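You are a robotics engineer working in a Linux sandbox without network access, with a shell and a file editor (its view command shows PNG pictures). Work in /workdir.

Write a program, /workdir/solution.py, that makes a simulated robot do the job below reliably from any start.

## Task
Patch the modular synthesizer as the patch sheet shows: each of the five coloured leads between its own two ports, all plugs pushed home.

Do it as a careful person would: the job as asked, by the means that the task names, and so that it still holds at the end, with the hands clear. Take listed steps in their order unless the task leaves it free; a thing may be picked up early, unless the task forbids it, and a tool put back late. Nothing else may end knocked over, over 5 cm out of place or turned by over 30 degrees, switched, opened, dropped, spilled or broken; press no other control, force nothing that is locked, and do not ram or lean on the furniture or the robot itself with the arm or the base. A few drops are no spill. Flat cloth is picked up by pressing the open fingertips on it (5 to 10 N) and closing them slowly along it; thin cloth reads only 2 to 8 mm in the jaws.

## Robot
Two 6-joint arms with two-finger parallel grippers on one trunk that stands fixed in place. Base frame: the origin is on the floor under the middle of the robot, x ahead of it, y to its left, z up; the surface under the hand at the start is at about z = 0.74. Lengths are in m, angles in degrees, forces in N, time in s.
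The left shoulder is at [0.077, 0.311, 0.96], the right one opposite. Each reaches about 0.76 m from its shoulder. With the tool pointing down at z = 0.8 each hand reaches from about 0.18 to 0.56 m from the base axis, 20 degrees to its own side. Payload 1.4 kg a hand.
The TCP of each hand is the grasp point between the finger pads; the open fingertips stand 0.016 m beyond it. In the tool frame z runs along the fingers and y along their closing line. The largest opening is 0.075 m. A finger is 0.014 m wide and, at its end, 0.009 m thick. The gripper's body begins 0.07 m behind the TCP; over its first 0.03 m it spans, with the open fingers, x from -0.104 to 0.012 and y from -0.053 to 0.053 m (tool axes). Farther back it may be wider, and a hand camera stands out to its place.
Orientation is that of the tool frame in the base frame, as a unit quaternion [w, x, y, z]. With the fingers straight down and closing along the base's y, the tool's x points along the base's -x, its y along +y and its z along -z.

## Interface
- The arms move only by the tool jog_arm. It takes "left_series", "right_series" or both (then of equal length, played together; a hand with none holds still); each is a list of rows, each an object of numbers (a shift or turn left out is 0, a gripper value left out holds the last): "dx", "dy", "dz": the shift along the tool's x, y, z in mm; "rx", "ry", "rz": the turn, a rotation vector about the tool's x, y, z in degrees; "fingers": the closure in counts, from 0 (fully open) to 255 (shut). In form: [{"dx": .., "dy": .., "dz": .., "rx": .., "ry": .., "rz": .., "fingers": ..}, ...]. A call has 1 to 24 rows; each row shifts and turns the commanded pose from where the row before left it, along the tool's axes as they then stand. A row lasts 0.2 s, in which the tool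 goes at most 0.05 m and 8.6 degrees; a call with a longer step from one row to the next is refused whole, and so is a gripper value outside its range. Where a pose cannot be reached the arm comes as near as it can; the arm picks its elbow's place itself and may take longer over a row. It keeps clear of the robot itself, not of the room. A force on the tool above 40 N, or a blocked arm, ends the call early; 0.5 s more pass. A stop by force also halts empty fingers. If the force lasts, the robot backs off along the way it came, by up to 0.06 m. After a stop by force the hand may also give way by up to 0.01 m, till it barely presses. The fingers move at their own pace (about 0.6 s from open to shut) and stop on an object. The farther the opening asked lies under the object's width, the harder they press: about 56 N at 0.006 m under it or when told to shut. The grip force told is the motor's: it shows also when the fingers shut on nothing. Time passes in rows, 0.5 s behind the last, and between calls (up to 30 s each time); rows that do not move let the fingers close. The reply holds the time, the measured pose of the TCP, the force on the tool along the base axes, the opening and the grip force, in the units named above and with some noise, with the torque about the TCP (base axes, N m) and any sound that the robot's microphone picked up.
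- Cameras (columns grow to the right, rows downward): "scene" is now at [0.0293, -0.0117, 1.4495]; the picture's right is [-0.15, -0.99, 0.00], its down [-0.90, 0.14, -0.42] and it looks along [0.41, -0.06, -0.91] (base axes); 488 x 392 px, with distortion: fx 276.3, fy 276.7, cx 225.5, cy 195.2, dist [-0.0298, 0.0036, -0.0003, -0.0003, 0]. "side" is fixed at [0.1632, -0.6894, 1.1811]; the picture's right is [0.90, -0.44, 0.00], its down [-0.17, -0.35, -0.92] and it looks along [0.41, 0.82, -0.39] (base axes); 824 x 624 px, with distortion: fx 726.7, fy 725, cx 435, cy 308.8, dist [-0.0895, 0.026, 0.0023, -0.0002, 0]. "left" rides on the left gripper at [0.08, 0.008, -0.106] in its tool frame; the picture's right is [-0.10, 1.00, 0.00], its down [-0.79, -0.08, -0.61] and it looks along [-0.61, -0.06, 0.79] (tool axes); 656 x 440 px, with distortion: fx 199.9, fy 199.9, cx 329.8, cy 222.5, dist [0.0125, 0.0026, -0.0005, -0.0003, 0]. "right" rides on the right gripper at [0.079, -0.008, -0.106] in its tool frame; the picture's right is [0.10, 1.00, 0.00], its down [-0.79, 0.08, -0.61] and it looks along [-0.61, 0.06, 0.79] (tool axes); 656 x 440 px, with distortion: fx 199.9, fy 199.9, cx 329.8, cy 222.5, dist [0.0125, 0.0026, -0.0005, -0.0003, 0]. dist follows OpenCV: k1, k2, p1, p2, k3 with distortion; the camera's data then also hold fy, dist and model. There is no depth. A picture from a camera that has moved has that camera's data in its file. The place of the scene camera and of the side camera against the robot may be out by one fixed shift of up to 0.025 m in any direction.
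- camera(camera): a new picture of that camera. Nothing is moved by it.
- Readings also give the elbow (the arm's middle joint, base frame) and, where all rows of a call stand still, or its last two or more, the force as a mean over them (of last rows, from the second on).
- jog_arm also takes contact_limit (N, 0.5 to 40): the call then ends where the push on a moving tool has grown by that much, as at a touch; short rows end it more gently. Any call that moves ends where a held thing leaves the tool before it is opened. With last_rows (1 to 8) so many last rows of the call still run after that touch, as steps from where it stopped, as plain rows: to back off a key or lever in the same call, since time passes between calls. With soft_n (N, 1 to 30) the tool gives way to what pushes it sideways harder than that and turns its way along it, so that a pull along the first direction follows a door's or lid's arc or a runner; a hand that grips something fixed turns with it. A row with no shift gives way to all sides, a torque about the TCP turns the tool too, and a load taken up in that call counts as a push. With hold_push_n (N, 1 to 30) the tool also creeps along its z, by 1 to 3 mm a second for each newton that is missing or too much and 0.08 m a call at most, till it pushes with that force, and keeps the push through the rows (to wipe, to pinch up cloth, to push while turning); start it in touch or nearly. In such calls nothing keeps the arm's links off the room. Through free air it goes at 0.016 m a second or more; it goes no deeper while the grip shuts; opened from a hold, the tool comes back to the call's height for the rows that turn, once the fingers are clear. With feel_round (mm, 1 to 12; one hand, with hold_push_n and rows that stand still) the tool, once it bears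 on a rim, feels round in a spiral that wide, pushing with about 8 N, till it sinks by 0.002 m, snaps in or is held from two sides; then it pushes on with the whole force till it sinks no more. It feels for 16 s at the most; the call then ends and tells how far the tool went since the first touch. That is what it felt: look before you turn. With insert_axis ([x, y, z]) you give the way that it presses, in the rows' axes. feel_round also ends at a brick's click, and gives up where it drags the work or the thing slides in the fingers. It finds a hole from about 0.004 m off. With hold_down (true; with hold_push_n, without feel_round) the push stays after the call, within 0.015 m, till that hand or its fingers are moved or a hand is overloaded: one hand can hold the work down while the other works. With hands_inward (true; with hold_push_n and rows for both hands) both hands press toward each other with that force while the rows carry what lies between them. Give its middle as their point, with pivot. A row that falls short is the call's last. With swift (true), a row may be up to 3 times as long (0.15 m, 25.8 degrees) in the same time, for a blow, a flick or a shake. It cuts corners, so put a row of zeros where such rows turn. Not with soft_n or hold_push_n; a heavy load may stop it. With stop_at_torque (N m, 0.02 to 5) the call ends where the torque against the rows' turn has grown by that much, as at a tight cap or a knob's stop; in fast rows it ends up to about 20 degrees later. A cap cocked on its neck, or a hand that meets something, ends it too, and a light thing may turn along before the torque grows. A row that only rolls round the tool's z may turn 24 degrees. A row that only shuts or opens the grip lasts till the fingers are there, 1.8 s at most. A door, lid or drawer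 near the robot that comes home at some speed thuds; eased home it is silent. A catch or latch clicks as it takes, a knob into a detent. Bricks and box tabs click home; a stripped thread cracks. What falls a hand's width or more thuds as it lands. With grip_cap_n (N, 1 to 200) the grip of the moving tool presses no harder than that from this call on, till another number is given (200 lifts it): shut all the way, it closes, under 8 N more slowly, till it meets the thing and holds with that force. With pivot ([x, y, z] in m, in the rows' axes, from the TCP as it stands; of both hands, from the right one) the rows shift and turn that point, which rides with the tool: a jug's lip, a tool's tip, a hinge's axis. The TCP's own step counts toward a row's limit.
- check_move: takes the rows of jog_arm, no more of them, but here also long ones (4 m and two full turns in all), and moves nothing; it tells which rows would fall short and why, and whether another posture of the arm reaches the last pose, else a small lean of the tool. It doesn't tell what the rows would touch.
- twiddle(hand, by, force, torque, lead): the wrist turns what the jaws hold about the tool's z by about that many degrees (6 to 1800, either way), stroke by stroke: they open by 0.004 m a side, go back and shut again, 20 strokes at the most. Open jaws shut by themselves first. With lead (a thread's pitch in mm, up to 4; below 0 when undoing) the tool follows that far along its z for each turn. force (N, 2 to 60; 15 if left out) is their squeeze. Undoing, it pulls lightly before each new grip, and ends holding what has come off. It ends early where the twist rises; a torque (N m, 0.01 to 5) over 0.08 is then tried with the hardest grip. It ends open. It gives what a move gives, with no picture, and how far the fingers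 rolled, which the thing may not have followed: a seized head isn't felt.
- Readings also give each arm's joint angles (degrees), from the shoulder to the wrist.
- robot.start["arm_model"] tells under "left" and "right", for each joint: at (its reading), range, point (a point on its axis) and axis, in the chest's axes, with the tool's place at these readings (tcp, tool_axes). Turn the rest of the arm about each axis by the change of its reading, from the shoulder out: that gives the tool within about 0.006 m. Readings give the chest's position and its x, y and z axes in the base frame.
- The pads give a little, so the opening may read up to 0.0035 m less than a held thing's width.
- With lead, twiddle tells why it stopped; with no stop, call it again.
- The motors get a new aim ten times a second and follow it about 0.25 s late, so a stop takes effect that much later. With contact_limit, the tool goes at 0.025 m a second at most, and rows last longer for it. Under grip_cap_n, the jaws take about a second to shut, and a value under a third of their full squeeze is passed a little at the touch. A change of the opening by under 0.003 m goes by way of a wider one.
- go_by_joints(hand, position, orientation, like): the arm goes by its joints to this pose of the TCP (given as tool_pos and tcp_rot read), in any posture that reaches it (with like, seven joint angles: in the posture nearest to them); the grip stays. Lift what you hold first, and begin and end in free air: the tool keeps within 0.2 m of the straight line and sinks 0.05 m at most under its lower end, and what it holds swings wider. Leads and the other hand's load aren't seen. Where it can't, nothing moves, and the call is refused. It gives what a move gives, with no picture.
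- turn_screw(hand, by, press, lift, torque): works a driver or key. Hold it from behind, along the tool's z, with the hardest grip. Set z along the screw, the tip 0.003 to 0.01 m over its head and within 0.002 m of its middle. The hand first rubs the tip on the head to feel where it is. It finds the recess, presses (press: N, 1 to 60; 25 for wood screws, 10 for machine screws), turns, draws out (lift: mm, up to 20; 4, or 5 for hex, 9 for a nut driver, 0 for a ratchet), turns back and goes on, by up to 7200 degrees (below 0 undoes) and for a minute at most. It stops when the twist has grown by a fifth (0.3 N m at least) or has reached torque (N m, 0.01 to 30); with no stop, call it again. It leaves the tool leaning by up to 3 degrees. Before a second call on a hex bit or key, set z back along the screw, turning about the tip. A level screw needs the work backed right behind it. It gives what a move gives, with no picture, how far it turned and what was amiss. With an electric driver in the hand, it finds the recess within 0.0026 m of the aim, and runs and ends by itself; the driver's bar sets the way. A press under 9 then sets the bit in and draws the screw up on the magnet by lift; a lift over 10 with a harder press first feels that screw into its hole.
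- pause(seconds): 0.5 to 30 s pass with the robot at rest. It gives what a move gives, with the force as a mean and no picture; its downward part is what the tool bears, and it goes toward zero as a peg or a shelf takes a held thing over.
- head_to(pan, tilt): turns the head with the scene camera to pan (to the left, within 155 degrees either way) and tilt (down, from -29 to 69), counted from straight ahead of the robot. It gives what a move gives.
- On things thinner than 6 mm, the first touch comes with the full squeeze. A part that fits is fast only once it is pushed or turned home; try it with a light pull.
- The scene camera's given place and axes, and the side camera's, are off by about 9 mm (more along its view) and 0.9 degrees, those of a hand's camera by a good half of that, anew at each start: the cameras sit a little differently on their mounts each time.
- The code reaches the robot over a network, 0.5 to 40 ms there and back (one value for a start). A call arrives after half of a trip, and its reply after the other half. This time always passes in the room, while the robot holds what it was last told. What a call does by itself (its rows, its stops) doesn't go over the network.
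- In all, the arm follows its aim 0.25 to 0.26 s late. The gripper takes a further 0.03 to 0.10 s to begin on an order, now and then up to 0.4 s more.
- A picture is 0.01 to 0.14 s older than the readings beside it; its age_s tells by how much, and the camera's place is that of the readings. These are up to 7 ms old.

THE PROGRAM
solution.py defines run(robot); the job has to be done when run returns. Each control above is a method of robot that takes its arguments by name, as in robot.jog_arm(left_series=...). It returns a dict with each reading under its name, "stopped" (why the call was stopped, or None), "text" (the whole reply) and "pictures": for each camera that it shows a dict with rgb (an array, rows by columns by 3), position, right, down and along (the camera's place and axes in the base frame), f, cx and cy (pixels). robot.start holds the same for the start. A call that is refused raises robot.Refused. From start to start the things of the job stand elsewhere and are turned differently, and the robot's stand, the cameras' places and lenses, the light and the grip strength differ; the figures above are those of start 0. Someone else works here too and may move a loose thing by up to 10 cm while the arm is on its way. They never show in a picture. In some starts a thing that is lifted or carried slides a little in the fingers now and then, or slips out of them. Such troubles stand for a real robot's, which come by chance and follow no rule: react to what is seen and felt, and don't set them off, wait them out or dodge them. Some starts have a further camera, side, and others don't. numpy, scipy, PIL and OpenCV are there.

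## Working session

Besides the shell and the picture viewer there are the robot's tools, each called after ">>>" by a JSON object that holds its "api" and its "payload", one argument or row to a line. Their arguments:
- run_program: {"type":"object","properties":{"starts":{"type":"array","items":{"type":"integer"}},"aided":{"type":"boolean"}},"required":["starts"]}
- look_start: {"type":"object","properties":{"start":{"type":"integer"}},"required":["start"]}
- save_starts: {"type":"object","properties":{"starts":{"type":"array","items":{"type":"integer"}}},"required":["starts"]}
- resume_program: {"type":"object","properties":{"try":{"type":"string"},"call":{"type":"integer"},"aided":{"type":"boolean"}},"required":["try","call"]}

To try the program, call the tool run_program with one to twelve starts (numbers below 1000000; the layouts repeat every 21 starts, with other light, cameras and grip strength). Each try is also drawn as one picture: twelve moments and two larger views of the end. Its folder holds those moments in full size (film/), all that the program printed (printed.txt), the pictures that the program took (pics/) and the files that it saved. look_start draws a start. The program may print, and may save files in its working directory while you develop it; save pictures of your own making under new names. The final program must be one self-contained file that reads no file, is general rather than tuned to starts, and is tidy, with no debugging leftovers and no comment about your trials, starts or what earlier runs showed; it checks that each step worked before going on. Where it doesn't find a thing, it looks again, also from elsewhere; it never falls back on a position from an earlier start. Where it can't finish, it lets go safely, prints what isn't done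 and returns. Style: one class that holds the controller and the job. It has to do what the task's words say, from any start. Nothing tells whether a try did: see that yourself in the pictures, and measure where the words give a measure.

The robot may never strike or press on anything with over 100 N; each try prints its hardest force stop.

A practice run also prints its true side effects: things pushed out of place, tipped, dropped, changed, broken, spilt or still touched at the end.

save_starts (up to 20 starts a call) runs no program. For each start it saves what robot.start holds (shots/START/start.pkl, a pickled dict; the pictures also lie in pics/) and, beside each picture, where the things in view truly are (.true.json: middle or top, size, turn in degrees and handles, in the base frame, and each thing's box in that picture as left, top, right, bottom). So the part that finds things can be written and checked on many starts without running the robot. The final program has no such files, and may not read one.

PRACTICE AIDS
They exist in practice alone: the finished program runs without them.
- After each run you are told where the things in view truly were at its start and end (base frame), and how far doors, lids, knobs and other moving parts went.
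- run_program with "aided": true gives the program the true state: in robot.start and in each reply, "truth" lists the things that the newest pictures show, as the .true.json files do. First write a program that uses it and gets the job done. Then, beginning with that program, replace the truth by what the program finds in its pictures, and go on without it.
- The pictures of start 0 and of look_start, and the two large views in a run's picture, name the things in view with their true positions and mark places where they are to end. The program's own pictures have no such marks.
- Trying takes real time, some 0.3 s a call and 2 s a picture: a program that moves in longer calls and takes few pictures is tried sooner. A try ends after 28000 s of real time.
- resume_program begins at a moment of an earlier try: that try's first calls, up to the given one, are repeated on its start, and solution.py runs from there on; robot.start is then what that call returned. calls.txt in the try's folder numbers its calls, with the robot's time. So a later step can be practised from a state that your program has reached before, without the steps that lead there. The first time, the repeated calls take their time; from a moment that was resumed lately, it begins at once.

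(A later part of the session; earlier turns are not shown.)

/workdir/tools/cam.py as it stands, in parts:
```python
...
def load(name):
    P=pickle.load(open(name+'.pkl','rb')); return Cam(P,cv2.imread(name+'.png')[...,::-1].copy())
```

View /workdir/v/a.png

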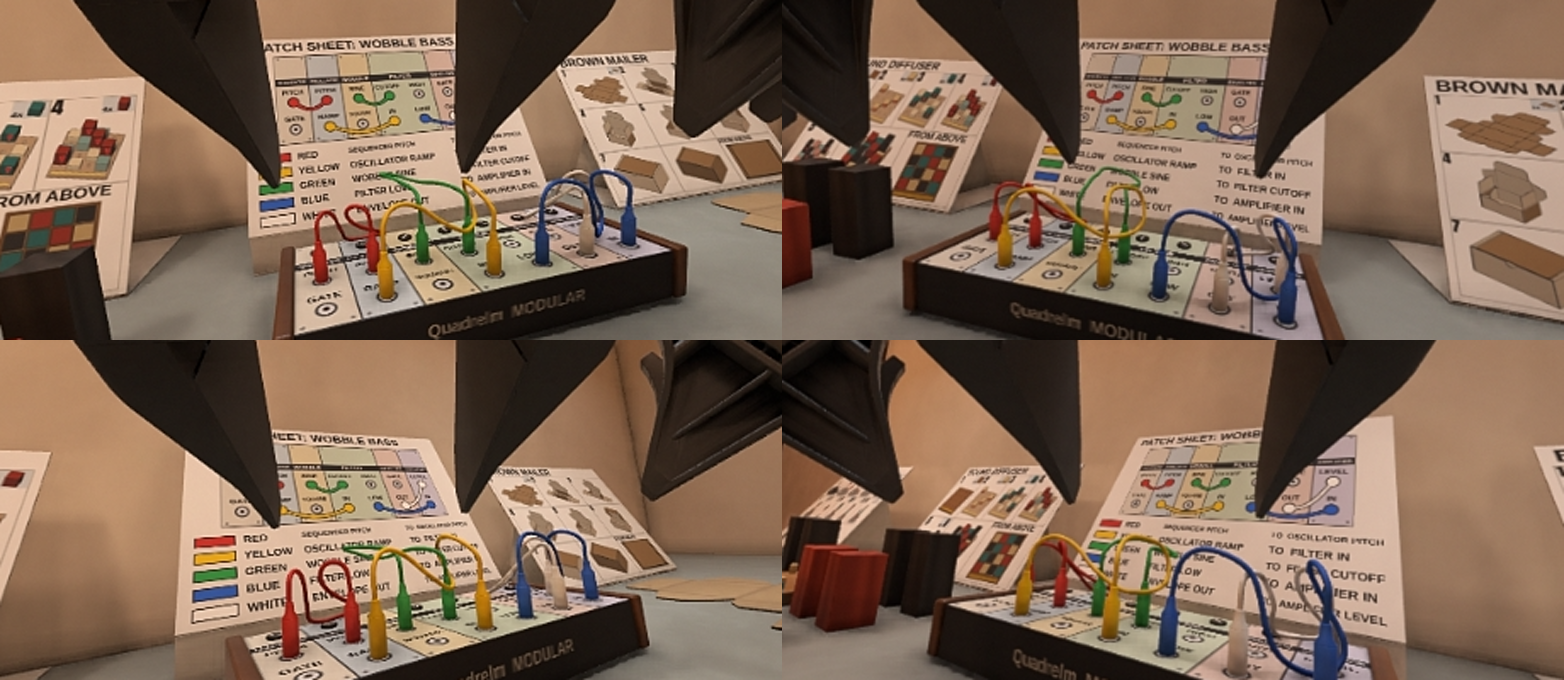

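>>> {"api": "run_program", "payload": {
  "starts": [208,209,210,211,212,213,214,215,216,217,218,219]
}}

```text
start 208: the program ran to its end; ended at 1091 s after 786 calls; force stops 0; side effects: none; picture: runs/048_start208/film.png
truly, at the start (base frame, m): red synth lead middle [0.306, -0.167, 0.744]; red plug middle [0.396, -0.17, 0.746], turned -107.0 degrees; red plug middle [0.4, -0.208, 0.746], turned -104.0 degrees; yellow synth lead middle [0.333, 0.054, 0.743]; yellow plug middle [0.427, 0.078, 0.746], turned -88.0 degrees; yellow plug middle [0.429, 0.036, 0.746], turned -88.0 degrees; green synth lead middle [0.432, -0.356, 0.743]; green plug middle [0.524, -0.322, 0.746], turned -82.0 degrees; green plug middle [0.53, -0.364, 0.746], turned -82.0 degrees; blue synth lead middle [0.345, -0.05, 0.743]; blue plug middle [0.434, -0.011, 0.746], turned -78.0 degrees; blue plug middle [0.443, -0.052, 0.746], turned -79.0 degrees; white synth lead middle [0.323, -0.115, 0.744]; white plug middle [0.425, -0.092, 0.746], turned -87.0 degrees; white plug middle [0.412, -0.133, 0.746], turned -86.0 degrees; low block middle [0.305, 0.295, 0.755], turned -86.0 degrees
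truly, at the end (base frame, m): red synth lead middle [0.601, 0.02, 0.822]; red plug middle [0.558, 0.044, 0.802], turned 153.0 degrees; red plug middle [0.559, -0.004, 0.802], turned 83.0 degrees; yellow synth lead middle [0.535, -0.073, 0.829]; yellow plug middle [0.515, -0.004, 0.802], turned 67.0 degrees; yellow plug middle [0.514, -0.101, 0.802], turned 32.0 degrees; green synth lead middle [0.582, -0.097, 0.823]; green plug middle [0.559, -0.052, 0.802], turned 148.0 degrees; green plug middle [0.559, -0.1, 0.802], turned 170.0 degrees; blue synth lead middle [0.556, -0.195, 0.876]; blue plug middle [0.515, -0.245, 0.802], turned 123.0 degrees; blue plug middle [0.515, -0.148, 0.802], turned 149.0 degrees; white synth lead middle [0.576, -0.219, 0.824]; white plug middle [0.515, -0.196, 0.802], turned 150.0 degrees; white plug middle [0.559, -0.244, 0.802], turned 81.0 degrees; short block middle [0.385, 0.295, 0.767], turned -97.0 degrees
truly, parts that move: brown mailer left inner wall turns from 90 (shut) to 0 (open) degrees: -0 at the start, -0 to -0 on the way, -0 at the end
Setback: the green plug did not find FILTER CUTOFF.
All five leads are patched.

start 209: the program ran to its end; ended at 837 s after 539 calls; force stops 0; side effects: none; picture: runs/048_start209/film.png
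truly, at the start (base frame, m): red synth lead middle [0.304, 0.029, 0.743]; red plug middle [0.397, 0.034, 0.746], turned -100.0 degrees; red plug middle [0.398, -0.004, 0.746], turned -101.0 degrees; yellow synth lead middle [0.341, 0.252, 0.743]; yellow plug middle [0.429, 0.294, 0.746], turned -77.0 degrees; yellow plug middle [0.438, 0.253, 0.746], turned -77.0 degrees; green synth lead middle [0.445, -0.129, 0.743]; green plug middle [0.542, -0.141, 0.746], turned -109.0 degrees; green plug middle [0.528, -0.18, 0.746], turned -109.0 degrees; blue synth lead middle [0.293, 0.191, 0.743]; blue plug middle [0.387, 0.217, 0.746], turned -87.0 degrees; blue plug middle [0.39, 0.175, 0.746], turned -87.0 degrees; white synth lead middle [0.29, 0.094, 0.743]; white plug middle [0.387, 0.116, 0.746], turned -87.0 degrees; white plug middle [0.384, 0.088, 0.746], turned -81.0 degrees; brown mailer left front ear middle [0.304, -0.368, 0.741], turned to -0.0 degrees (shut 90.0, open 0.0)
truly, at the end (base frame, m): red synth lead middle [0.588, 0.219, 0.824]; red plug middle [0.557, 0.269, 0.802], turned 65.0 degrees; red plug middle [0.557, 0.221, 0.802], turned 28.0 degrees; yellow synth lead middle [0.537, 0.178, 0.889]; yellow plug middle [0.512, 0.126, 0.802], turned 29.0 degrees; yellow plug middle [0.513, 0.222, 0.802], turned 84.0 degrees; green synth lead middle [0.58, 0.13, 0.825]; green plug middle [0.556, 0.173, 0.802], turned 124.0 degrees; green plug middle [0.556, 0.125, 0.802], turned 119.0 degrees; blue synth lead middle [0.53, 0.008, 0.833]; blue plug middle [0.511, 0.078, 0.802], turned 88.0 degrees; blue plug middle [0.51, -0.018, 0.802], turned 34.0 degrees; white synth lead middle [0.562, -0.001, 0.825]; white plug middle [0.511, 0.03, 0.802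], turned 65.0 degrees; white plug middle [0.554, -0.019, 0.805], turned 37.0 degrees; brown mailer left inner wall middle [0.385, -0.289, 0.741], turned to -0.0 degrees (shut 90.0, open 0.0)
truly, parts that move: brown mailer left front ear turns from 90 (shut) to 0 (open) degrees: -0 at the start, -0 to -0 on the way, -0 at the end; brown mailer left inner wall turns from 90 (shut) to 0 (open) degrees: -0 at the start, -0 to -0 on the way, -0 at the end; brown mailer left wall top turns from 90 (shut) to 0 (open) degrees: -0 at the start, -0 to -0 on the way, -0 at the end
All five leads are patched.

start 210: the program ran to its end; ended at 689 s after 424 calls; force stops 0; side effects: none; picture: runs/048_start210/film.png
truly, at the start (base frame, m): red synth lead middle [0.291, -0.078, 0.744]; red plug middle [0.389, -0.08, 0.746], turned -101.0 degrees; red plug middle [0.374, -0.133, 0.746], turned -112.0 degrees; yellow synth lead middle [0.287, 0.204, 0.743]; yellow plug middle [0.384, 0.219, 0.746], turned -94.0 degrees; yellow plug middle [0.381, 0.177, 0.746], turned -94.0 degrees; green synth lead middle [0.431, -0.277, 0.743]; green plug middle [0.517, -0.23, 0.746], turned -74.0 degrees; green plug middle [0.529, -0.27, 0.746], turned -74.0 degrees; blue synth lead middle [0.294, 0.107, 0.743]; blue plug middle [0.391, 0.108, 0.746], turned -101.0 degrees; blue plug middle [0.383, 0.067, 0.746], turned -101.0 degrees; white synth lead middle [0.316, -0.049, 0.743]; white plug middle [0.39, 0.016, 0.746], turned -62.0 degrees; white plug middle [0.411, -0.021, 0.746], turned -61.0 degrees; short block middle [0.385, 0.318, 0.767], turned -86.0 degrees
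truly, at the end (base frame, m): red synth lead middle [0.586, 0.136, 0.822]; red plug middle [0.548, 0.166, 0.802], turned 145.0 degrees; red plug middle [0.547, 0.118, 0.802], turned 104.0 degrees; yellow synth lead middle [0.526, 0.076, 0.889]; yellow plug middle [0.5, 0.023, 0.802], turned 30.0 degrees; yellow plug middle [0.503, 0.119, 0.802], turned 81.0 degrees; green synth lead middle [0.589, 0.047, 0.877]; green plug middle [0.545, 0.022, 0.802], turned 122.0 degrees; green plug middle [0.546, 0.071, 0.802], turned 150.0 degrees; blue synth lead middle [0.521, -0.094, 0.844]; blue plug middle [0.499, -0.025, 0.802], turned 84.0 degrees; blue plug middle [0.497, -0.12, 0.802], turned 31.0 degrees; white synth lead middle [0.557, -0.095, 0.823]; white plug middle [0.498, -0.073, 0.802], turned 147.0 degrees; white plug middle [0.541, -0.122, 0.802], turned 105.0 degrees; short block middle [0.385, 0.318, 0.767], turned -86.0 degrees
truly, parts that move: brown mailer left inner wall turns from 90 (shut) to 0 (open) degrees: -0 at the start, -0 to -0 on the way, -0 at the end
All five leads are patched.

start 211: the program ran to its end; ended at 686 s after 414 calls; force stops 0; side effects: none; picture: runs/048_start211/film.png
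truly, at the start (base frame, m): red synth lead middle [0.304, -0.059, 0.743]; red plug middle [0.4, -0.043, 0.746], turned -93.0 degrees; red plug middle [0.398, -0.085, 0.746], turned -93.0 degrees; yellow synth lead middle [0.39, 0.304, 0.743]; yellow plug middle [0.488, 0.304, 0.746], turned -103.0 degrees; yellow plug middle [0.479, 0.263, 0.746], turned -103.0 degrees; green synth lead middle [0.453, -0.21, 0.743]; green plug middle [0.551, -0.203, 0.746], turned -98.0 degrees; green plug middle [0.545, -0.245, 0.746], turned -98.0 degrees; blue synth lead middle [0.302, 0.119, 0.743]; blue plug middle [0.395, 0.149, 0.746], turned -84.0 degrees; blue plug middle [0.399, 0.108, 0.746], turned -84.0 degrees; white synth lead middle [0.279, 0.039, 0.743]; white plug middle [0.371, 0.073, 0.746], turned -82.0 degrees; white plug middle [0.377, 0.031, 0.746], turned -82.0 degrees; brown mailer left front ear middle [0.304, -0.418, 0.741], turned to -0.0 degrees (shut 90.0, open 0.0)
truly, at the end (base frame, m): red synth lead middle [0.576, 0.168, 0.884]; red plug middle [0.542, 0.144, 0.802], turned 77.0 degrees; red plug middle [0.538, 0.192, 0.802], turned 149.0 degrees; yellow synth lead middle [0.498, 0.105, 0.891]; yellow plug middle [0.504, 0.045, 0.802], turned -60.0 degrees; yellow plug middle [0.498, 0.141, 0.802], turned 167.0 degrees; green synth lead middle [0.587, 0.068, 0.823]; green plug middle [0.545, 0.096, 0.802], turned 149.0 degrees; green plug middle [0.548, 0.048, 0.802], turned 105.0 degrees; blue synth lead middle [0.534, -0.071, 0.845]; blue plug middle [0.508, -0.003, 0.802], turned 85.0 degrees; blue plug middle [0.514, -0.099, 0.802], turned 34.0 degrees; white synth lead middle [0.573, -0.052, 0.826]; white plug middle [0.511, -0.051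, 0.801], turned 102.0 degrees; white plug middle [0.558, -0.096, 0.802], turned 31.0 degrees; short block middle [0.385, 0.368, 0.767], turned -86.0 degrees
truly, parts that move: brown mailer left front ear turns from 90 (shut) to 0 (open) degrees: -0 at the start, -0 to -0 on the way, -0 at the end; brown mailer left inner wall turns from 90 (shut) to 0 (open) degrees: -0 at the start, -0 to -0 on the way, -0 at the end; brown mailer left lid wing turns from 90 (shut) to 0 (open) degrees: 0 at the start, 0 to 0 on the way, 0 at the end; brown mailer left wall top turns from 90 (shut) to 0 (open) degrees: -0 at the start, -0 to -0 on the way, -0 at the end
All five leads are patched.

start 212: the program ran to its end; ended at 780 s after 503 calls; force stops 0; side effects: none; picture: runs/048_start212/film.png
truly, at the start (base frame, m): red synth lead middle [0.302, -0.151, 0.743]; red plug middle [0.373, -0.084, 0.746], turned -59.0 degrees; red plug middle [0.394, -0.12, 0.746], turned -60.0 degrees; yellow synth lead middle [0.276, 0.211, 0.743]; yellow plug middle [0.372, 0.197, 0.746], turned -110.0 degrees; yellow plug middle [0.357, 0.158, 0.746], turned -110.0 degrees; green synth lead middle [0.297, -0.218, 0.744]; green plug middle [0.394, -0.208, 0.746], turned -95.0 degrees; green plug middle [0.391, -0.245, 0.746], turned -96.0 degrees; blue synth lead middle [0.284, 0.065, 0.743]; blue plug middle [0.38, 0.083, 0.746], turned -91.0 degrees; blue plug middle [0.379, 0.041, 0.746], turned -91.0 degrees; white synth lead middle [0.306, -0.021, 0.743]; white plug middle [0.401, 0.003, 0.746], turned -88.0 degrees; white plug middle [0.402, -0.039, 0.746], turned -88.0 degrees; short block middle [0.385, 0.318, 0.767], turned -86.0 degrees
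truly, at the end (base frame, m): red synth lead middle [0.578, 0.066, 0.822]; red plug middle [0.537, 0.095, 0.802], turned 145.0 degrees; red plug middle [0.54, 0.047, 0.802], turned 94.0 degrees; yellow synth lead middle [0.525, 0.002, 0.888]; yellow plug middle [0.502, -0.052, 0.802], turned 32.0 degrees; yellow plug middle [0.496, 0.044, 0.802], turned 80.0 degrees; green synth lead middle [0.585, -0.028, 0.823]; green plug middle [0.543, -0.001, 0.802], turned 148.0 degrees; green plug middle [0.546, -0.049, 0.802], turned 99.0 degrees; blue synth lead middle [0.522, -0.162, 0.831]; blue plug middle [0.505, -0.1, 0.802], turned 64.0 degrees; blue plug middle [0.512, -0.196, 0.802], turned 32.0 degrees; white synth lead middle [0.57, -0.166, 0.824]; white plug middle [0.509, -0.148, 0.802], turned 149.0 degrees; white plug middle [0.555, -0.193, 0.802], turned 96.0 degrees; low block middle [0.305, 0.318, 0.755], turned -94.0 degrees
truly, parts that move: brown mailer left inner wall turns from 90 (shut) to 0 (open) degrees: -0 at the start, -0 to -0 on the way, -0 at the end
All five leads are patched.

start 213: the program ran to its end; ended at 723 s after 443 calls; force stops 0; side effects: none; picture: runs/048_start213/film.png
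truly, at the start (base frame, m): red synth lead middle [0.306, 0.024, 0.743]; red plug middle [0.402, 0.037, 0.746], turned -95.0 degrees; red plug middle [0.399, -0.005, 0.746], turned -95.0 degrees; yellow synth lead middle [0.297, 0.285, 0.743]; yellow plug middle [0.387, 0.323, 0.746], turned -79.0 degrees; yellow plug middle [0.395, 0.282, 0.746], turned -79.0 degrees; green synth lead middle [0.308, -0.074, 0.743]; green plug middle [0.406, -0.082, 0.746], turned -107.0 degrees; green plug middle [0.393, -0.122, 0.746], turned -107.0 degrees; blue synth lead middle [0.306, 0.188, 0.743]; blue plug middle [0.402, 0.207, 0.746], turned -91.0 degrees; blue plug middle [0.401, 0.165, 0.746], turned -91.0 degrees; white synth lead middle [0.297, 0.093, 0.743]; white plug middle [0.393, 0.115, 0.746], turned -89.0 degrees; white plug middle [0.393, 0.073, 0.746], turned -89.0 degrees; short block middle [0.385, 0.418, 0.767], turned -86.0 degrees
truly, at the end (base frame, m): red synth lead middle [0.581, 0.172, 0.823]; red plug middle [0.539, 0.2, 0.802], turned 78.0 degrees; red plug middle [0.54, 0.152, 0.802], turned 30.0 degrees; yellow synth lead middle [0.528, 0.106, 0.886]; yellow plug middle [0.5, 0.054, 0.802], turned 29.0 degrees; yellow plug middle [0.497, 0.15, 0.802], turned 58.0 degrees; green synth lead middle [0.585, 0.077, 0.823]; green plug middle [0.542, 0.104, 0.802], turned 148.0 degrees; green plug middle [0.544, 0.056, 0.802], turned 96.0 degrees; blue synth lead middle [0.517, -0.058, 0.833]; blue plug middle [0.502, 0.006, 0.801], turned 74.0 degrees; blue plug middle [0.505, -0.09, 0.802], turned 31.0 degrees; white synth lead middle [0.565, -0.061, 0.828]; white plug middle [0.504, -0.042, 0.802], turned 76.0 degrees; white plug middle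 [0.55, -0.088, 0.802], turned 33.0 degrees; brown mailer left inner wall middle [0.385, -0.289, 0.741], turned to -0.0 degrees (shut 90.0, open 0.0)
truly, parts that move: brown mailer left inner wall turns from 90 (shut) to 0 (open) degrees: -0 at the start, -0 to -0 on the way, -0 at the end; brown mailer left wall top turns from 90 (shut) to 0 (open) degrees: -0 at the start, -0 to -0 on the way, -0 at the end; brown mailer left front ear turns from 90 (shut) to 0 (open) degrees: -0 at the start, -0 to -0 on the way, -0 at the end
All five leads are patched.

start 214: the program ran to its end; ended at 846 s after 521 calls; force stops 0; side effects: none; picture: runs/048_start214/film.png
truly, at the start (base frame, m): red synth lead middle [0.288, -0.089, 0.743]; red plug middle [0.383, -0.069, 0.746], turned -91.0 degrees; red plug middle [0.383, -0.111, 0.746], turned -91.0 degrees; yellow synth lead middle [0.443, 0.225, 0.743]; yellow plug middle [0.541, 0.229, 0.746], turned -100.0 degrees; yellow plug middle [0.534, 0.188, 0.746], turned -100.0 degrees; green synth lead middle [0.291, -0.232, 0.743]; green plug middle [0.365, -0.167, 0.746], turned -61.0 degrees; green plug middle [0.385, -0.204, 0.746], turned -61.0 degrees; blue synth lead middle [0.288, 0.075, 0.743]; blue plug middle [0.375, 0.119, 0.746], turned -75.0 degrees; blue plug middle [0.386, 0.079, 0.746], turned -75.0 degrees; white synth lead middle [0.316, -0.009, 0.743]; white plug middle [0.409, 0.024, 0.746], turned -83.0 degrees; white plug middle [0.414, -0.018, 0.746], turned -83.0 degrees; low block middle [0.305, 0.318, 0.755], turned -94.0 degrees
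truly, at the end (base frame, m): red synth lead middle [0.577, 0.069, 0.823]; red plug middle [0.536, 0.097, 0.802], turned 147.0 degrees; red plug middle [0.538, 0.049, 0.802], turned 94.0 degrees; yellow synth lead middle [0.526, 0.005, 0.886]; yellow plug middle [0.498, -0.048, 0.802], turned 29.0 degrees; yellow plug middle [0.494, 0.048, 0.802], turned 59.0 degrees; green synth lead middle [0.581, -0.027, 0.823]; green plug middle [0.54, 0.002, 0.802], turned 147.0 degrees; green plug middle [0.542, -0.046, 0.802], turned 93.0 degrees; blue synth lead middle [0.52, -0.161, 0.831]; blue plug middle [0.499, -0.096, 0.802], turned 60.0 degrees; blue plug middle [0.503, -0.192, 0.802], turned 29.0 degrees; white synth lead middle [0.502, -0.203, 0.827]; white plug middle [0.501, -0.144, 0.802], turned 45.0 degrees; white plug middle [0.547, -0.19, 0.802], turned 110.0 degrees; short block middle [0.385, 0.318, 0.767], turned -86.0 degrees
truly, parts that move: brown mailer left inner wall turns from 90 (shut) to 0 (open) degrees: -0 at the start, -0 to -0 on the way, -0 at the end
Setback: the white plug did not go home in AMPLIFIER LEVEL.
All five leads are patched.

start 215: the program ran to its end; ended at 1146 s after 825 calls; force stops 0; side effects: none; picture: runs/048_start215/film.png
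truly, at the start (base frame, m): red synth lead middle [0.308, -0.126, 0.743]; red plug middle [0.4, -0.094, 0.746], turned -83.0 degrees; red plug middle [0.405, -0.136, 0.746], turned -83.0 degrees; yellow synth lead middle [0.301, 0.159, 0.743]; yellow plug middle [0.386, 0.208, 0.746], turned -72.0 degrees; yellow plug middle [0.398, 0.168, 0.746], turned -72.0 degrees; green synth lead middle [0.337, -0.245, 0.743]; green plug middle [0.428, -0.207, 0.746], turned -80.0 degrees; green plug middle [0.435, -0.248, 0.746], turned -80.0 degrees; blue synth lead middle [0.299, 0.087, 0.743]; blue plug middle [0.394, 0.112, 0.746], turned -87.0 degrees; blue plug middle [0.396, 0.07, 0.746], turned -87.0 degrees; white synth lead middle [0.318, -0.022, 0.743]; white plug middle [0.401, 0.03, 0.746], turned -71.0 degrees; white plug middle [0.415, -0.01, 0.746], turned -71.0 degrees; low block middle [0.305, 0.318, 0.755], turned -94.0 degrees
truly, at the end (base frame, m): red synth lead middle [0.582, 0.119, 0.881]; red plug middle [0.543, 0.092, 0.802], turned 117.0 degrees; red plug middle [0.542, 0.141, 0.802], turned 148.0 degrees; yellow synth lead middle [0.531, 0.046, 0.886]; yellow plug middle [0.502, -0.005, 0.802], turned 33.0 degrees; yellow plug middle [0.499, 0.091, 0.802], turned 60.0 degrees; green synth lead middle [0.584, 0.019, 0.882]; green plug middle [0.546, -0.004, 0.802], turned 106.0 degrees; green plug middle [0.545, 0.045, 0.802], turned 147.0 degrees; blue synth lead middle [0.483, -0.127, 0.819]; blue plug middle [0.504, -0.053, 0.802], turned 56.0 degrees; blue plug middle [0.506, -0.149, 0.802], turned 33.0 degrees; white synth lead middle [0.512, -0.165, 0.818]; white plug middle [0.505, -0.101, 0.802], turned 53.0 degrees; white plug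 middle [0.55, -0.148, 0.802], turned 29.0 degrees; short block middle [0.385, 0.318, 0.767], turned -86.0 degrees
truly, parts that move: brown mailer left inner wall turns from 90 (shut) to 0 (open) degrees: -0 at the start, -0 to -0 on the way, -0 at the end
Setback: the white plug did not go home in ENVELOPE OUT.
All five leads are patched.

start 216: the program ran to its end; ended at 687 s after 406 calls; force stops 0; side effects: none; picture: runs/048_start216/film.png
truly, at the start (base frame, m): red synth lead middle [0.28, -0.151, 0.743]; red plug middle [0.375, -0.129, 0.746], turned -90.0 degrees; red plug middle [0.375, -0.171, 0.746], turned -90.0 degrees; yellow synth lead middle [0.277, 0.139, 0.743]; yellow plug middle [0.377, 0.163, 0.746], turned -83.0 degrees; yellow plug middle [0.368, 0.115, 0.746], turned -90.0 degrees; green synth lead middle [0.3, -0.234, 0.743]; green plug middle [0.397, -0.224, 0.746], turned -97.0 degrees; green plug middle [0.392, -0.266, 0.746], turned -97.0 degrees; blue synth lead middle [0.32, 0.053, 0.743]; blue plug middle [0.417, 0.048, 0.746], turned -103.0 degrees; blue plug middle [0.41, 0.013, 0.746], turned -103.0 degrees; white synth lead middle [0.323, -0.033, 0.743]; white plug middle [0.421, -0.042, 0.746], turned -108.0 degrees; white plug middle [0.408, -0.082, 0.746], turned -108.0 degrees; low block middle [0.305, 0.268, 0.755], turned -94.0 degrees
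truly, at the end (base frame, m): red synth lead middle [0.572, 0.059, 0.822]; red plug middle [0.54, 0.096, 0.802], turned 137.0 degrees; red plug middle [0.539, 0.047, 0.802], turned 115.0 degrees; yellow synth lead middle [0.518, -0.023, 0.843]; yellow plug middle [0.495, 0.048, 0.802], turned 73.0 degrees; yellow plug middle [0.493, -0.048, 0.802], turned 32.0 degrees; green synth lead middle [0.582, -0.026, 0.825]; green plug middle [0.538, 0.0, 0.802], turned 146.0 degrees; green plug middle [0.537, -0.048, 0.802], turned 75.0 degrees; blue synth lead middle [0.509, -0.164, 0.833]; blue plug middle [0.493, -0.096, 0.802], turned 77.0 degrees; blue plug middle [0.491, -0.192, 0.802], turned 29.0 degrees; white synth lead middle [0.549, -0.165, 0.824]; white plug middle [0.492, -0.144, 0.802], turned 146.0 degrees; white plug middle [0.535, -0.193, 0.802], turned 108.0 degrees; short block middle [0.385, 0.268, 0.767], turned -86.0 degrees
truly, parts that move: brown mailer left inner wall turns from 90 (shut) to 0 (open) degrees: -0 at the start, -0 to -0 on the way, -0 at the end
All five leads are patched.

start 217: the program ran to its end; ended at 700 s after 410 calls; force stops 0; side effects: none; picture: runs/048_start217/film.png
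truly, at the start (base frame, m): red synth lead middle [0.277, -0.156, 0.743]; red plug middle [0.372, -0.132, 0.746], turned -89.0 degrees; red plug middle [0.373, -0.174, 0.746], turned -89.0 degrees; yellow synth lead middle [0.46, 0.159, 0.743]; yellow plug middle [0.555, 0.181, 0.746], turned -90.0 degrees; yellow plug middle [0.555, 0.139, 0.746], turned -90.0 degrees; green synth lead middle [0.349, -0.338, 0.743]; green plug middle [0.419, -0.27, 0.746], turned -58.0 degrees; green plug middle [0.441, -0.306, 0.746], turned -58.0 degrees; blue synth lead middle [0.301, 0.003, 0.743]; blue plug middle [0.387, 0.051, 0.746], turned -73.0 degrees; blue plug middle [0.399, 0.01, 0.746], turned -73.0 degrees; white synth lead middle [0.28, -0.069, 0.743]; white plug middle [0.374, -0.04, 0.746], turned -85.0 degrees; white plug middle [0.378, -0.082, 0.746], turned -85.0 degrees; low block middle [0.305, 0.268, 0.755], turned -94.0 degrees
truly, at the end (base frame, m): red synth lead middle [0.597, 0.036, 0.878]; red plug middle [0.555, 0.011, 0.802], turned 122.0 degrees; red plug middle [0.556, 0.059, 0.802], turned 147.0 degrees; yellow synth lead middle [0.534, -0.06, 0.842]; yellow plug middle [0.511, 0.013, 0.802], turned 86.0 degrees; yellow plug middle [0.507, -0.083, 0.802], turned 31.0 degrees; green synth lead middle [0.599, -0.06, 0.873]; green plug middle [0.551, -0.085, 0.802], turned 123.0 degrees; green plug middle [0.553, -0.037, 0.802], turned 148.0 degrees; blue synth lead middle [0.536, -0.178, 0.885]; blue plug middle [0.502, -0.227, 0.802], turned 32.0 degrees; blue plug middle [0.506, -0.131, 0.802], turned 60.0 degrees; white synth lead middle [0.554, -0.216, 0.824]; white plug middle [0.504, -0.179, 0.802], turned 147.0 degrees; white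 plug middle [0.546, -0.229, 0.802], turned 122.0 degrees; short block middle [0.385, 0.268, 0.767], turned -86.0 degrees
truly, parts that move: brown mailer left inner wall turns from 90 (shut) to 0 (open) degrees: -0 at the start, -0 to -0 on the way, -0 at the end
All five leads are patched.

start 218: the program ran to its end; ended at 777 s after 493 calls; force stops 0; side effects: none; picture: runs/048_start218/film.png
truly, at the start (base frame, m): red synth lead middle [0.318, -0.165, 0.744]; red plug middle [0.408, -0.123, 0.746], turned -76.0 degrees; red plug middle [0.412, -0.158, 0.746], turned -72.0 degrees; yellow synth lead middle [0.303, 0.088, 0.744]; yellow plug middle [0.386, 0.127, 0.746], turned -77.0 degrees; yellow plug middle [0.398, 0.113, 0.746], turned -67.0 degrees; green synth lead middle [0.325, -0.211, 0.744]; green plug middle [0.423, -0.219, 0.746], turned -104.0 degrees; green plug middle [0.409, -0.258, 0.746], turned -108.0 degrees; blue synth lead middle [0.315, 0.036, 0.744]; blue plug middle [0.406, 0.034, 0.746], turned -105.0 degrees; blue plug middle [0.413, 0.009, 0.746], turned -97.0 degrees; white synth lead middle [0.295, -0.064, 0.743]; white plug middle [0.391, -0.047, 0.746], turned -92.0 degrees; white plug middle [0.389, -0.089, 0.746], turned -92.0 degrees; low block middle [0.305, 0.345, 0.755], turned -86.0 degrees
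truly, at the end (base frame, m): red synth lead middle [0.579, 0.054, 0.882]; red plug middle [0.542, 0.029, 0.802], turned 110.0 degrees; red plug middle [0.54, 0.077, 0.802], turned 147.0 degrees; yellow synth lead middle [0.498, -0.009, 0.892]; yellow plug middle [0.498, 0.026, 0.802], turned -37.0 degrees; yellow plug middle [0.503, -0.07, 0.802], turned 163.0 degrees; green synth lead middle [0.591, -0.043, 0.827]; green plug middle [0.545, -0.019, 0.802], turned 147.0 degrees; green plug middle [0.547, -0.067, 0.802], turned 72.0 degrees; blue synth lead middle [0.507, -0.153, 0.891]; blue plug middle [0.511, -0.213, 0.802], turned -61.0 degrees; blue plug middle [0.506, -0.117, 0.802], turned 165.0 degrees; white synth lead middle [0.561, -0.198, 0.824]; white plug middle [0.508, -0.165, 0.802], turned 145.0 degrees; white plug middle [0.555, -0.211, 0.802], turned 120.0 degrees; short block middle [0.385, 0.268, 0.767], turned -86.0 degrees
truly, parts that move: brown mailer left inner wall turns from 90 (shut) to 0 (open) degrees: -0 at the start, -0 to -0 on the way, -0 at the end
Setback: the right hand lost its plug.
All five leads are patched.

start 219: the program ran to its end; ended at 701 s after 412 calls; force stops 0; side effects: none; picture: runs/048_start219/film.png
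truly, at the start (base frame, m): red synth lead middle [0.279, -0.087, 0.743]; red plug middle [0.374, -0.065, 0.746], turned -89.0 degrees; red plug middle [0.375, -0.107, 0.746], turned -89.0 degrees; yellow synth lead middle [0.424, 0.25, 0.743]; yellow plug middle [0.521, 0.245, 0.746], turned -105.0 degrees; yellow plug middle [0.51, 0.204, 0.746], turned -105.0 degrees; green synth lead middle [0.35, -0.226, 0.743]; green plug middle [0.448, -0.226, 0.746], turned -102.0 degrees; green plug middle [0.439, -0.267, 0.746], turned -102.0 degrees; blue synth lead middle [0.271, 0.039, 0.743]; blue plug middle [0.357, 0.086, 0.746], turned -74.0 degrees; blue plug middle [0.369, 0.045, 0.746], turned -74.0 degrees; white synth lead middle [0.35, 0.009, 0.743]; white plug middle [0.447, 0.035, 0.746], turned -97.0 degrees; white plug middle [0.442, -0.007, 0.746], turned -97.0 degrees; low block middle [0.305, 0.318, 0.755], turned -94.0 degrees
truly, at the end (base frame, m): red synth lead middle [0.599, 0.075, 0.822]; red plug middle [0.56, 0.104, 0.802], turned 147.0 degrees; red plug middle [0.56, 0.056, 0.802], turned 98.0 degrees; yellow synth lead middle [0.554, 0.007, 0.881]; yellow plug middle [0.517, -0.04, 0.802], turned 31.0 degrees; yellow plug middle [0.516, 0.056, 0.802], turned 58.0 degrees; green synth lead middle [0.601, -0.021, 0.823]; green plug middle [0.56, 0.008, 0.802], turned 147.0 degrees; green plug middle [0.561, -0.04, 0.802], turned 99.0 degrees; blue synth lead middle [0.517, -0.15, 0.827]; blue plug middle [0.517, -0.088, 0.802], turned 67.0 degrees; blue plug middle [0.517, -0.184, 0.802], turned 36.0 degrees; white synth lead middle [0.576, -0.157, 0.828]; white plug middle [0.517, -0.136, 0.802], turned 73.0 degrees; white plug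 middle [0.561, -0.184, 0.802], turned 48.0 degrees; short block middle [0.385, 0.318, 0.767], turned -86.0 degrees
truly, parts that move: brown mailer left inner wall turns from 90 (shut) to 0 (open) degrees: -0 at the start, -0 to -0 on the way, -0 at the end
All five leads are patched.
```

```bash
cd /workdir; python - <<'EOF'
import glob,json,numpy as np
for r in ('047_start196','047_start206'):
    out=[]
    for f in sorted(glob.glob(f'/workdir/runs/{r}/pics/*.json')):
        d=json.load(open(f)); p=d.get('position')
        if p and p[2]<1.0 and d['along'][2]<-0.55 and 'scene' not in f: out.append(f.split('/')[-1][:-5]+str(np.round(p,2)))
    print(r,' '.join(out)[:1500])
EOF
```

```text
047_start196 197_left[0.44 0.19 0.93] 213_left[0.45 0.19 0.96]
047_start206 248_left[0.44 0.28 0.95] 332_right[0.25 0.03 0.93]
```

```bash
cd /workdir; cp -r src src_048 2>/dev/null; ls runs/048_start209/pics | grep png | tr '\n' ' ' | sed 's/.png//g; s/_left/L/g; s/_right/R/g'; echo; awk '{printf "%s:%s:%s ", $1, $2, substr($4,1,3)}' runs/048_start209/calls.txt | cut -d' ' -f 330-470; cat runs/048_start209/printed.txt
```

```text
000L 000R 000_scene 000_side 004_scene 006L 007R 010L 011R 013L 014R 017L 018R 022L 034R 036R 039R 055L 057L 060L 062L 065L 067L 070L 072L 074L 077L 079L 082L 092L 094L 096L 105L 106R 110L 112L 142R 144R 161L 162R 165R 177L 179L 181L 184L 186L 190L 192L 194L 206R 208R 210R 219L 220R 223L 225L 249R 251R 281L 282R 285L 296R 298R 300R 314L 316L 318L 326L 327R 330L 332L 361R 363R 392L 393R 397L 410R 412R 414R 428L 430L 432L 434L 439L 440R 443L 445L 460R 462R 485L 486R 489L 497R 499R 502R 504R 517L 519L 522L 524L 526L 528L 530L 532L 534L 536L 539L 541L 548L 549R 551L 554L 569R 571R 584L 585R 587L 588R 
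330:494.2:jog 331:494.9:jog 332:495.6:jog 333:496.3:jog 334:497.7:jog 335:498.6:jog 336:499.9:jog 337:500.6:jog 338:501.4:jog 339:502.3:jog 340:503.0:jog 341:504.3:jog 342:505.3:jog 343:507.3:jog 344:508.0:jog 345:508.8:jog 346:509.7:jog 347:511.8:jog 348:512.6:go_ 349:514.6:jog 350:514.6:cam 351:540.1:cam 352:549.5:jog 353:551.1:jog 354:551.1:cam 355:553.0:jog 356:553.7:jog 357:554.4:jog 358:555.2:jog 359:555.9:jog 360:558.9:jog 361:559.8:jog 362:565.2:jog 363:566.1:jog 364:569.6:pau 365:572.5:jog 366:572.5:cam 367:575.6:jog 368:575.6:cam 369:579.8:jog 370:579.8:cam 371:581.4:jog 372:582.1:jog 373:582.8:jog 374:583.5:jog 375:584.6:jog 376:589.6:jog 377:590.7:jog 378:593.3:jog 379:604.8:pau 380:605.8:jog 381:609.3:pau 382:611.2:jog 383:611.3:cam 384:614.6:jog 385:614.6:cam 386:620.1:jog 387:620.1:cam 388:626.5:jog 389:626.5:cam 390:627.5:jog 391:628.6:jog 392:632.0:jog 393:633.2:jog 394:633.2:cam 395:633.5:cam 396:641.8:jog 397:641.8:cam 398:643.3:jog 399:643.3:cam 400:644.9:jog 401:645.7:jog 402:646.4:jog 403:647.1:jog 404:647.8:jog 405:649.1:jog 406:650.0:jog 407:652.1:jog 408:652.9:jog 409:653.6:jog 410:654.5:jog 411:656.7:jog 412:657.4:go_ 413:659.1:jog 414:659.1:cam 415:660.9:jog 416:660.9:cam 417:662.6:jog 418:663.3:jog 419:664.0:jog 420:664.8:jog 421:666.1:jog 422:667.0:jog 423:669.0:jog 424:669.8:jog 425:670.5:jog 426:671.8:jog 427:672.5:jog 428:673.2:jog 429:674.0:jog 430:674.9:jog 431:677.3:jog 432:678.0:jog 433:678.9:jog 434:680.3:jog 435:682.4:jog 436:683.1:go_ 437:684.9:jog 438:684.9:cam 439:686.0:cam 440:687.8:jog 441:689.5:jog 442:689.5:cam 443:691.3:jog 444:694.2:jog 445:695.2:jog 446:700.6:jog 447:702.3:jog 448:705.8:pau 449:708.6:jog 450:708.6:cam 451:711.2:jog 452:711.2:cam 453:714.0:jog 454:714.0:cam 455:717.4:jog 456:717.4:cam 457:718.6:jog 458:719.3:jog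 459:720.0:jog 460:720.7:jog 461:721.8:jog 462:726.8:jog 463:727.9:jog 464:730.5:jog 465:742.0:pau 466:742.9:jog 467:746.4:pau 468:748.4:jog 469:748.4:cam 470:750.7:jog
All five leads are patched.
```

```bash
cd /workdir; python - <<'EOF'
import cv2,glob,numpy as np,json,sys
sys.path.insert(0,'/workdir/tools')
d='/workdir/runs/048_start209/pics/'
def crop(name,pt,half=0.045,size=380):
    f=glob.glob(d+name+'_*.png')[0]; J=json.load(open(f[:-4]+'.json')); im=cv2.imread(f)
    R=np.array([J['right'],J['down'],J['along']]); p=R@(np.array(pt)-J['position']); u=J['cx']+J['f']*p[0]/p[2]; v=J['cy']+J['f']*p[1]/p[2]
    h=J['f']*half/p[2]*1.3; s=size/(2*h)
    M=np.array([[-s,0,size/2+s*u],[0,-s,size/2+s*v]]); o=cv2.warpAffine(im,M,(size,size),flags=cv2.INTER_CUBIC)
    o=(255*(o/255)**0.8).astype(np.uint8); cv2.putText(o,name,(5,20),0,0.6,(0,255,255),2); return o
ims=[crop(n,(0.554,-0.019,0.81),0.06) for n in ('462','485','486','549','569','571','585','588')]
cv2.imwrite('/workdir/v/a.png',np.vstack([np.hstack(ims[:4]),np.hstack(ims[4:])]))
EOF
```

```text
(no output)
```

View /workdir/v/a.png

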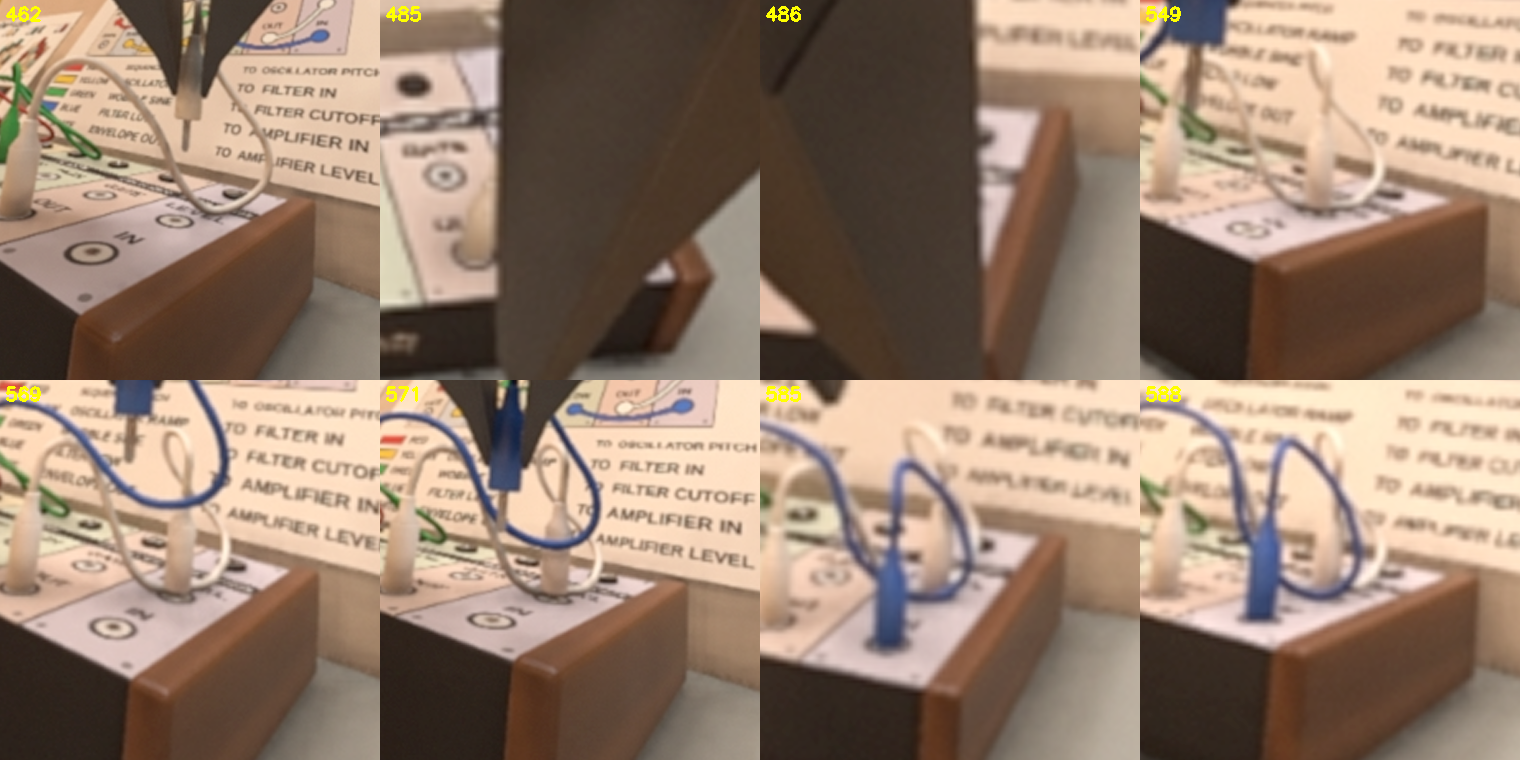

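```bash
cd /workdir; cat > tools/seq.py <<'EOF'
import glob,sys,numpy as np
for d in sorted(sum([glob.glob(f'/workdir/runs/{r}_start*') for r in sys.argv[1:]],[])):
    L=[l.split() for l in open(d+'/calls.txt')]; t=[float(l[1]) for l in L]; k=[l[3] for l in L]; out=[]
    for i in range(10,len(L)):
        if k[i]=='go_by_joints':
            j=i
            while k[j]!='camera': j-=1
            du=np.diff(t[j:i]); n=int(((du>1.85)&(du<2.75)).sum())-1
            out.append(f'{i-j-1}/{n}')
    print(d[-12:],' '.join(out))
EOF
python tools/seq.py 047 048; grep -n PUSHES src_041/*.py src_043/*.py | head; grep -n "def push_home" -A8 src_041/h_insert.py
```

```text
047_start196 11/2 12/2 12/2 11/1 2/-1 5/-1 30/2 13/1 12/1 20/0 9/1 10/0
047_start197 12/2 12/1 11/1 9/1 32/1 17/2 12/2 12/0 10/1 17/1
047_start198 12/2 12/2 12/1 65/1 12/2 12/1 12/1 12/1 12/2 22/2
047_start199 12/2 10/1 10/2 10/1 15/2 19/2 10/1 17/1 12/1 9/1
047_start200 12/1 11/1 12/2 12/2 12/2 19/1 12/1 10/1 38/1 19/1
047_start201 11/2 76/1 12/2 11/1 12/2 11/1 12/1 18/1 12/1 10/1
047_start202 10/2 17/1 12/1 12/1 12/2 23/2 12/1 19/1 10/1 12/1
047_start203 13/1 17/1 12/1 20/2 12/2 13/2 12/2 10/1 12/1 62/1
047_start204 34/2 12/1 13/2 12/1 12/2 10/2 10/1 10/1 12/1 18/1
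047_start205 12/2 12/2 12/1 17/1 13/2 12/2 17/1 12/1 11/1 10/1
047_start206 11/2 31/2 22/2 12/1 13/1 12/1 5/-1 8/0 18/1 17/1 12/1 9/1
047_start207 11/2 11/1 12/1 12/2 11/2 12/1 12/1 12/1 10/1 13/1
048_start208 11/1 22/2 11/1 97/-1 99/-1 14/2 11/1 14/1 9/1 20/2 12/1 29/3 12/1 12/0
048_start209 24/1 12/1 20/1 25/2 25/2 25/1 12/1 19/2 12/1 10/1
048_start210 12/2 11/1 20/2 38/1 13/2 10/2 11/2 12/2 12/1 12/1
048_start211 9/1 13/1 12/1 13/2 12/2 8/2 19/1 10/2 12/1 11/1
048_start212 25/3 11/1 12/1 9/1 13/1 12/2 46/1 12/2 12/1 38/1
048_start213 10/2 12/2 28/1 19/1 20/2 10/2 12/1 12/2 11/1 12/2
048_start214 12/2 9/2 12/1 23/2 12/1 12/2 12/2 36/3 38/3 13/1 13/1 17/1 12/1 10/1
048_start215 25/2 37/2 12/2 25/2 26/2 47/2 89/2 91/2 96/4 31/1 12/1 12/1 10/1
048_start216 12/2 12/1 19/2 12/1 11/2 13/2 19/1 11/2 12/1 12/1
048_start217 11/2 12/1 12/1 12/1 12/2 12/2 12/2 12/2 12/1 12/1
048_start218 8/0 11/0 13/2 12/1 12/1 20/3 12/2 20/2 11/1 56/2 13/1 10/1
048_start219 12/1 11/1 12/1 12/1 17/2 12/2 12/2 20/2 12/1 12/1
60:    def push_home(self, hand, yaw):
61-        """Presses harder and harder until the plug snaps in, then eases off."""
62-        for forces in ((11, 13, 15, 17, 18), (20, 22)):
63-            if "snap" in self.sounds or not self.press(hand, yaw, *forces):
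64-                break
65-        self.press(hand, yaw, 4)
66-        self.press(hand, yaw, 0)
67-        return "snap" in self.sounds
68-
```

```bash
cd /workdir; cat > tools/loops.py <<'EOF'
import cv2,glob,numpy as np,json,sys
# last-check view of the right hand and the last look before white's second plug
ims=[]
for d in sorted(sum([glob.glob(f'/workdir/runs/{r}_start*') for r in sys.argv[2:]],[])):
    L=[l.split() for l in open(d+'/calls.txt')]; k=[l[3] for l in L]
    pics=sorted(glob.glob(d+'/pics/*.png')); pics=[p for p in pics if not p.split('/')[-1].startswith('000')]
    cams=[i for i in range(len(k)) if k[i]=='camera']
    ends=[]
    for i in range(10,len(L)):
        if k[i]=='go_by_joints':
            j=max(c for c in cams if c<i); ends.append(cams.index(j))
    if len(pics)!=len(cams) or len(ends)<10: continue
    f=pics[ends[int(sys.argv[1])]]
    im=cv2.imread(f)[::-1,::-1][150:330,240:420]; o=cv2.resize(im,None,fx=1.45,fy=1.45,interpolation=cv2.INTER_CUBIC)
    cv2.putText(o,d[-3:],(5,20),0,0.6,(0,255,255),2); ims.append(o)
while len(ims)%6: ims.append(ims[0]*0)
cv2.imwrite('/workdir/v/a.png',np.vstack([np.hstack(ims[i:i+6]) for i in range(0,len(ims),6)]))
EOF
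python tools/loops.py -3 047 048
```

```text
(no output)
```

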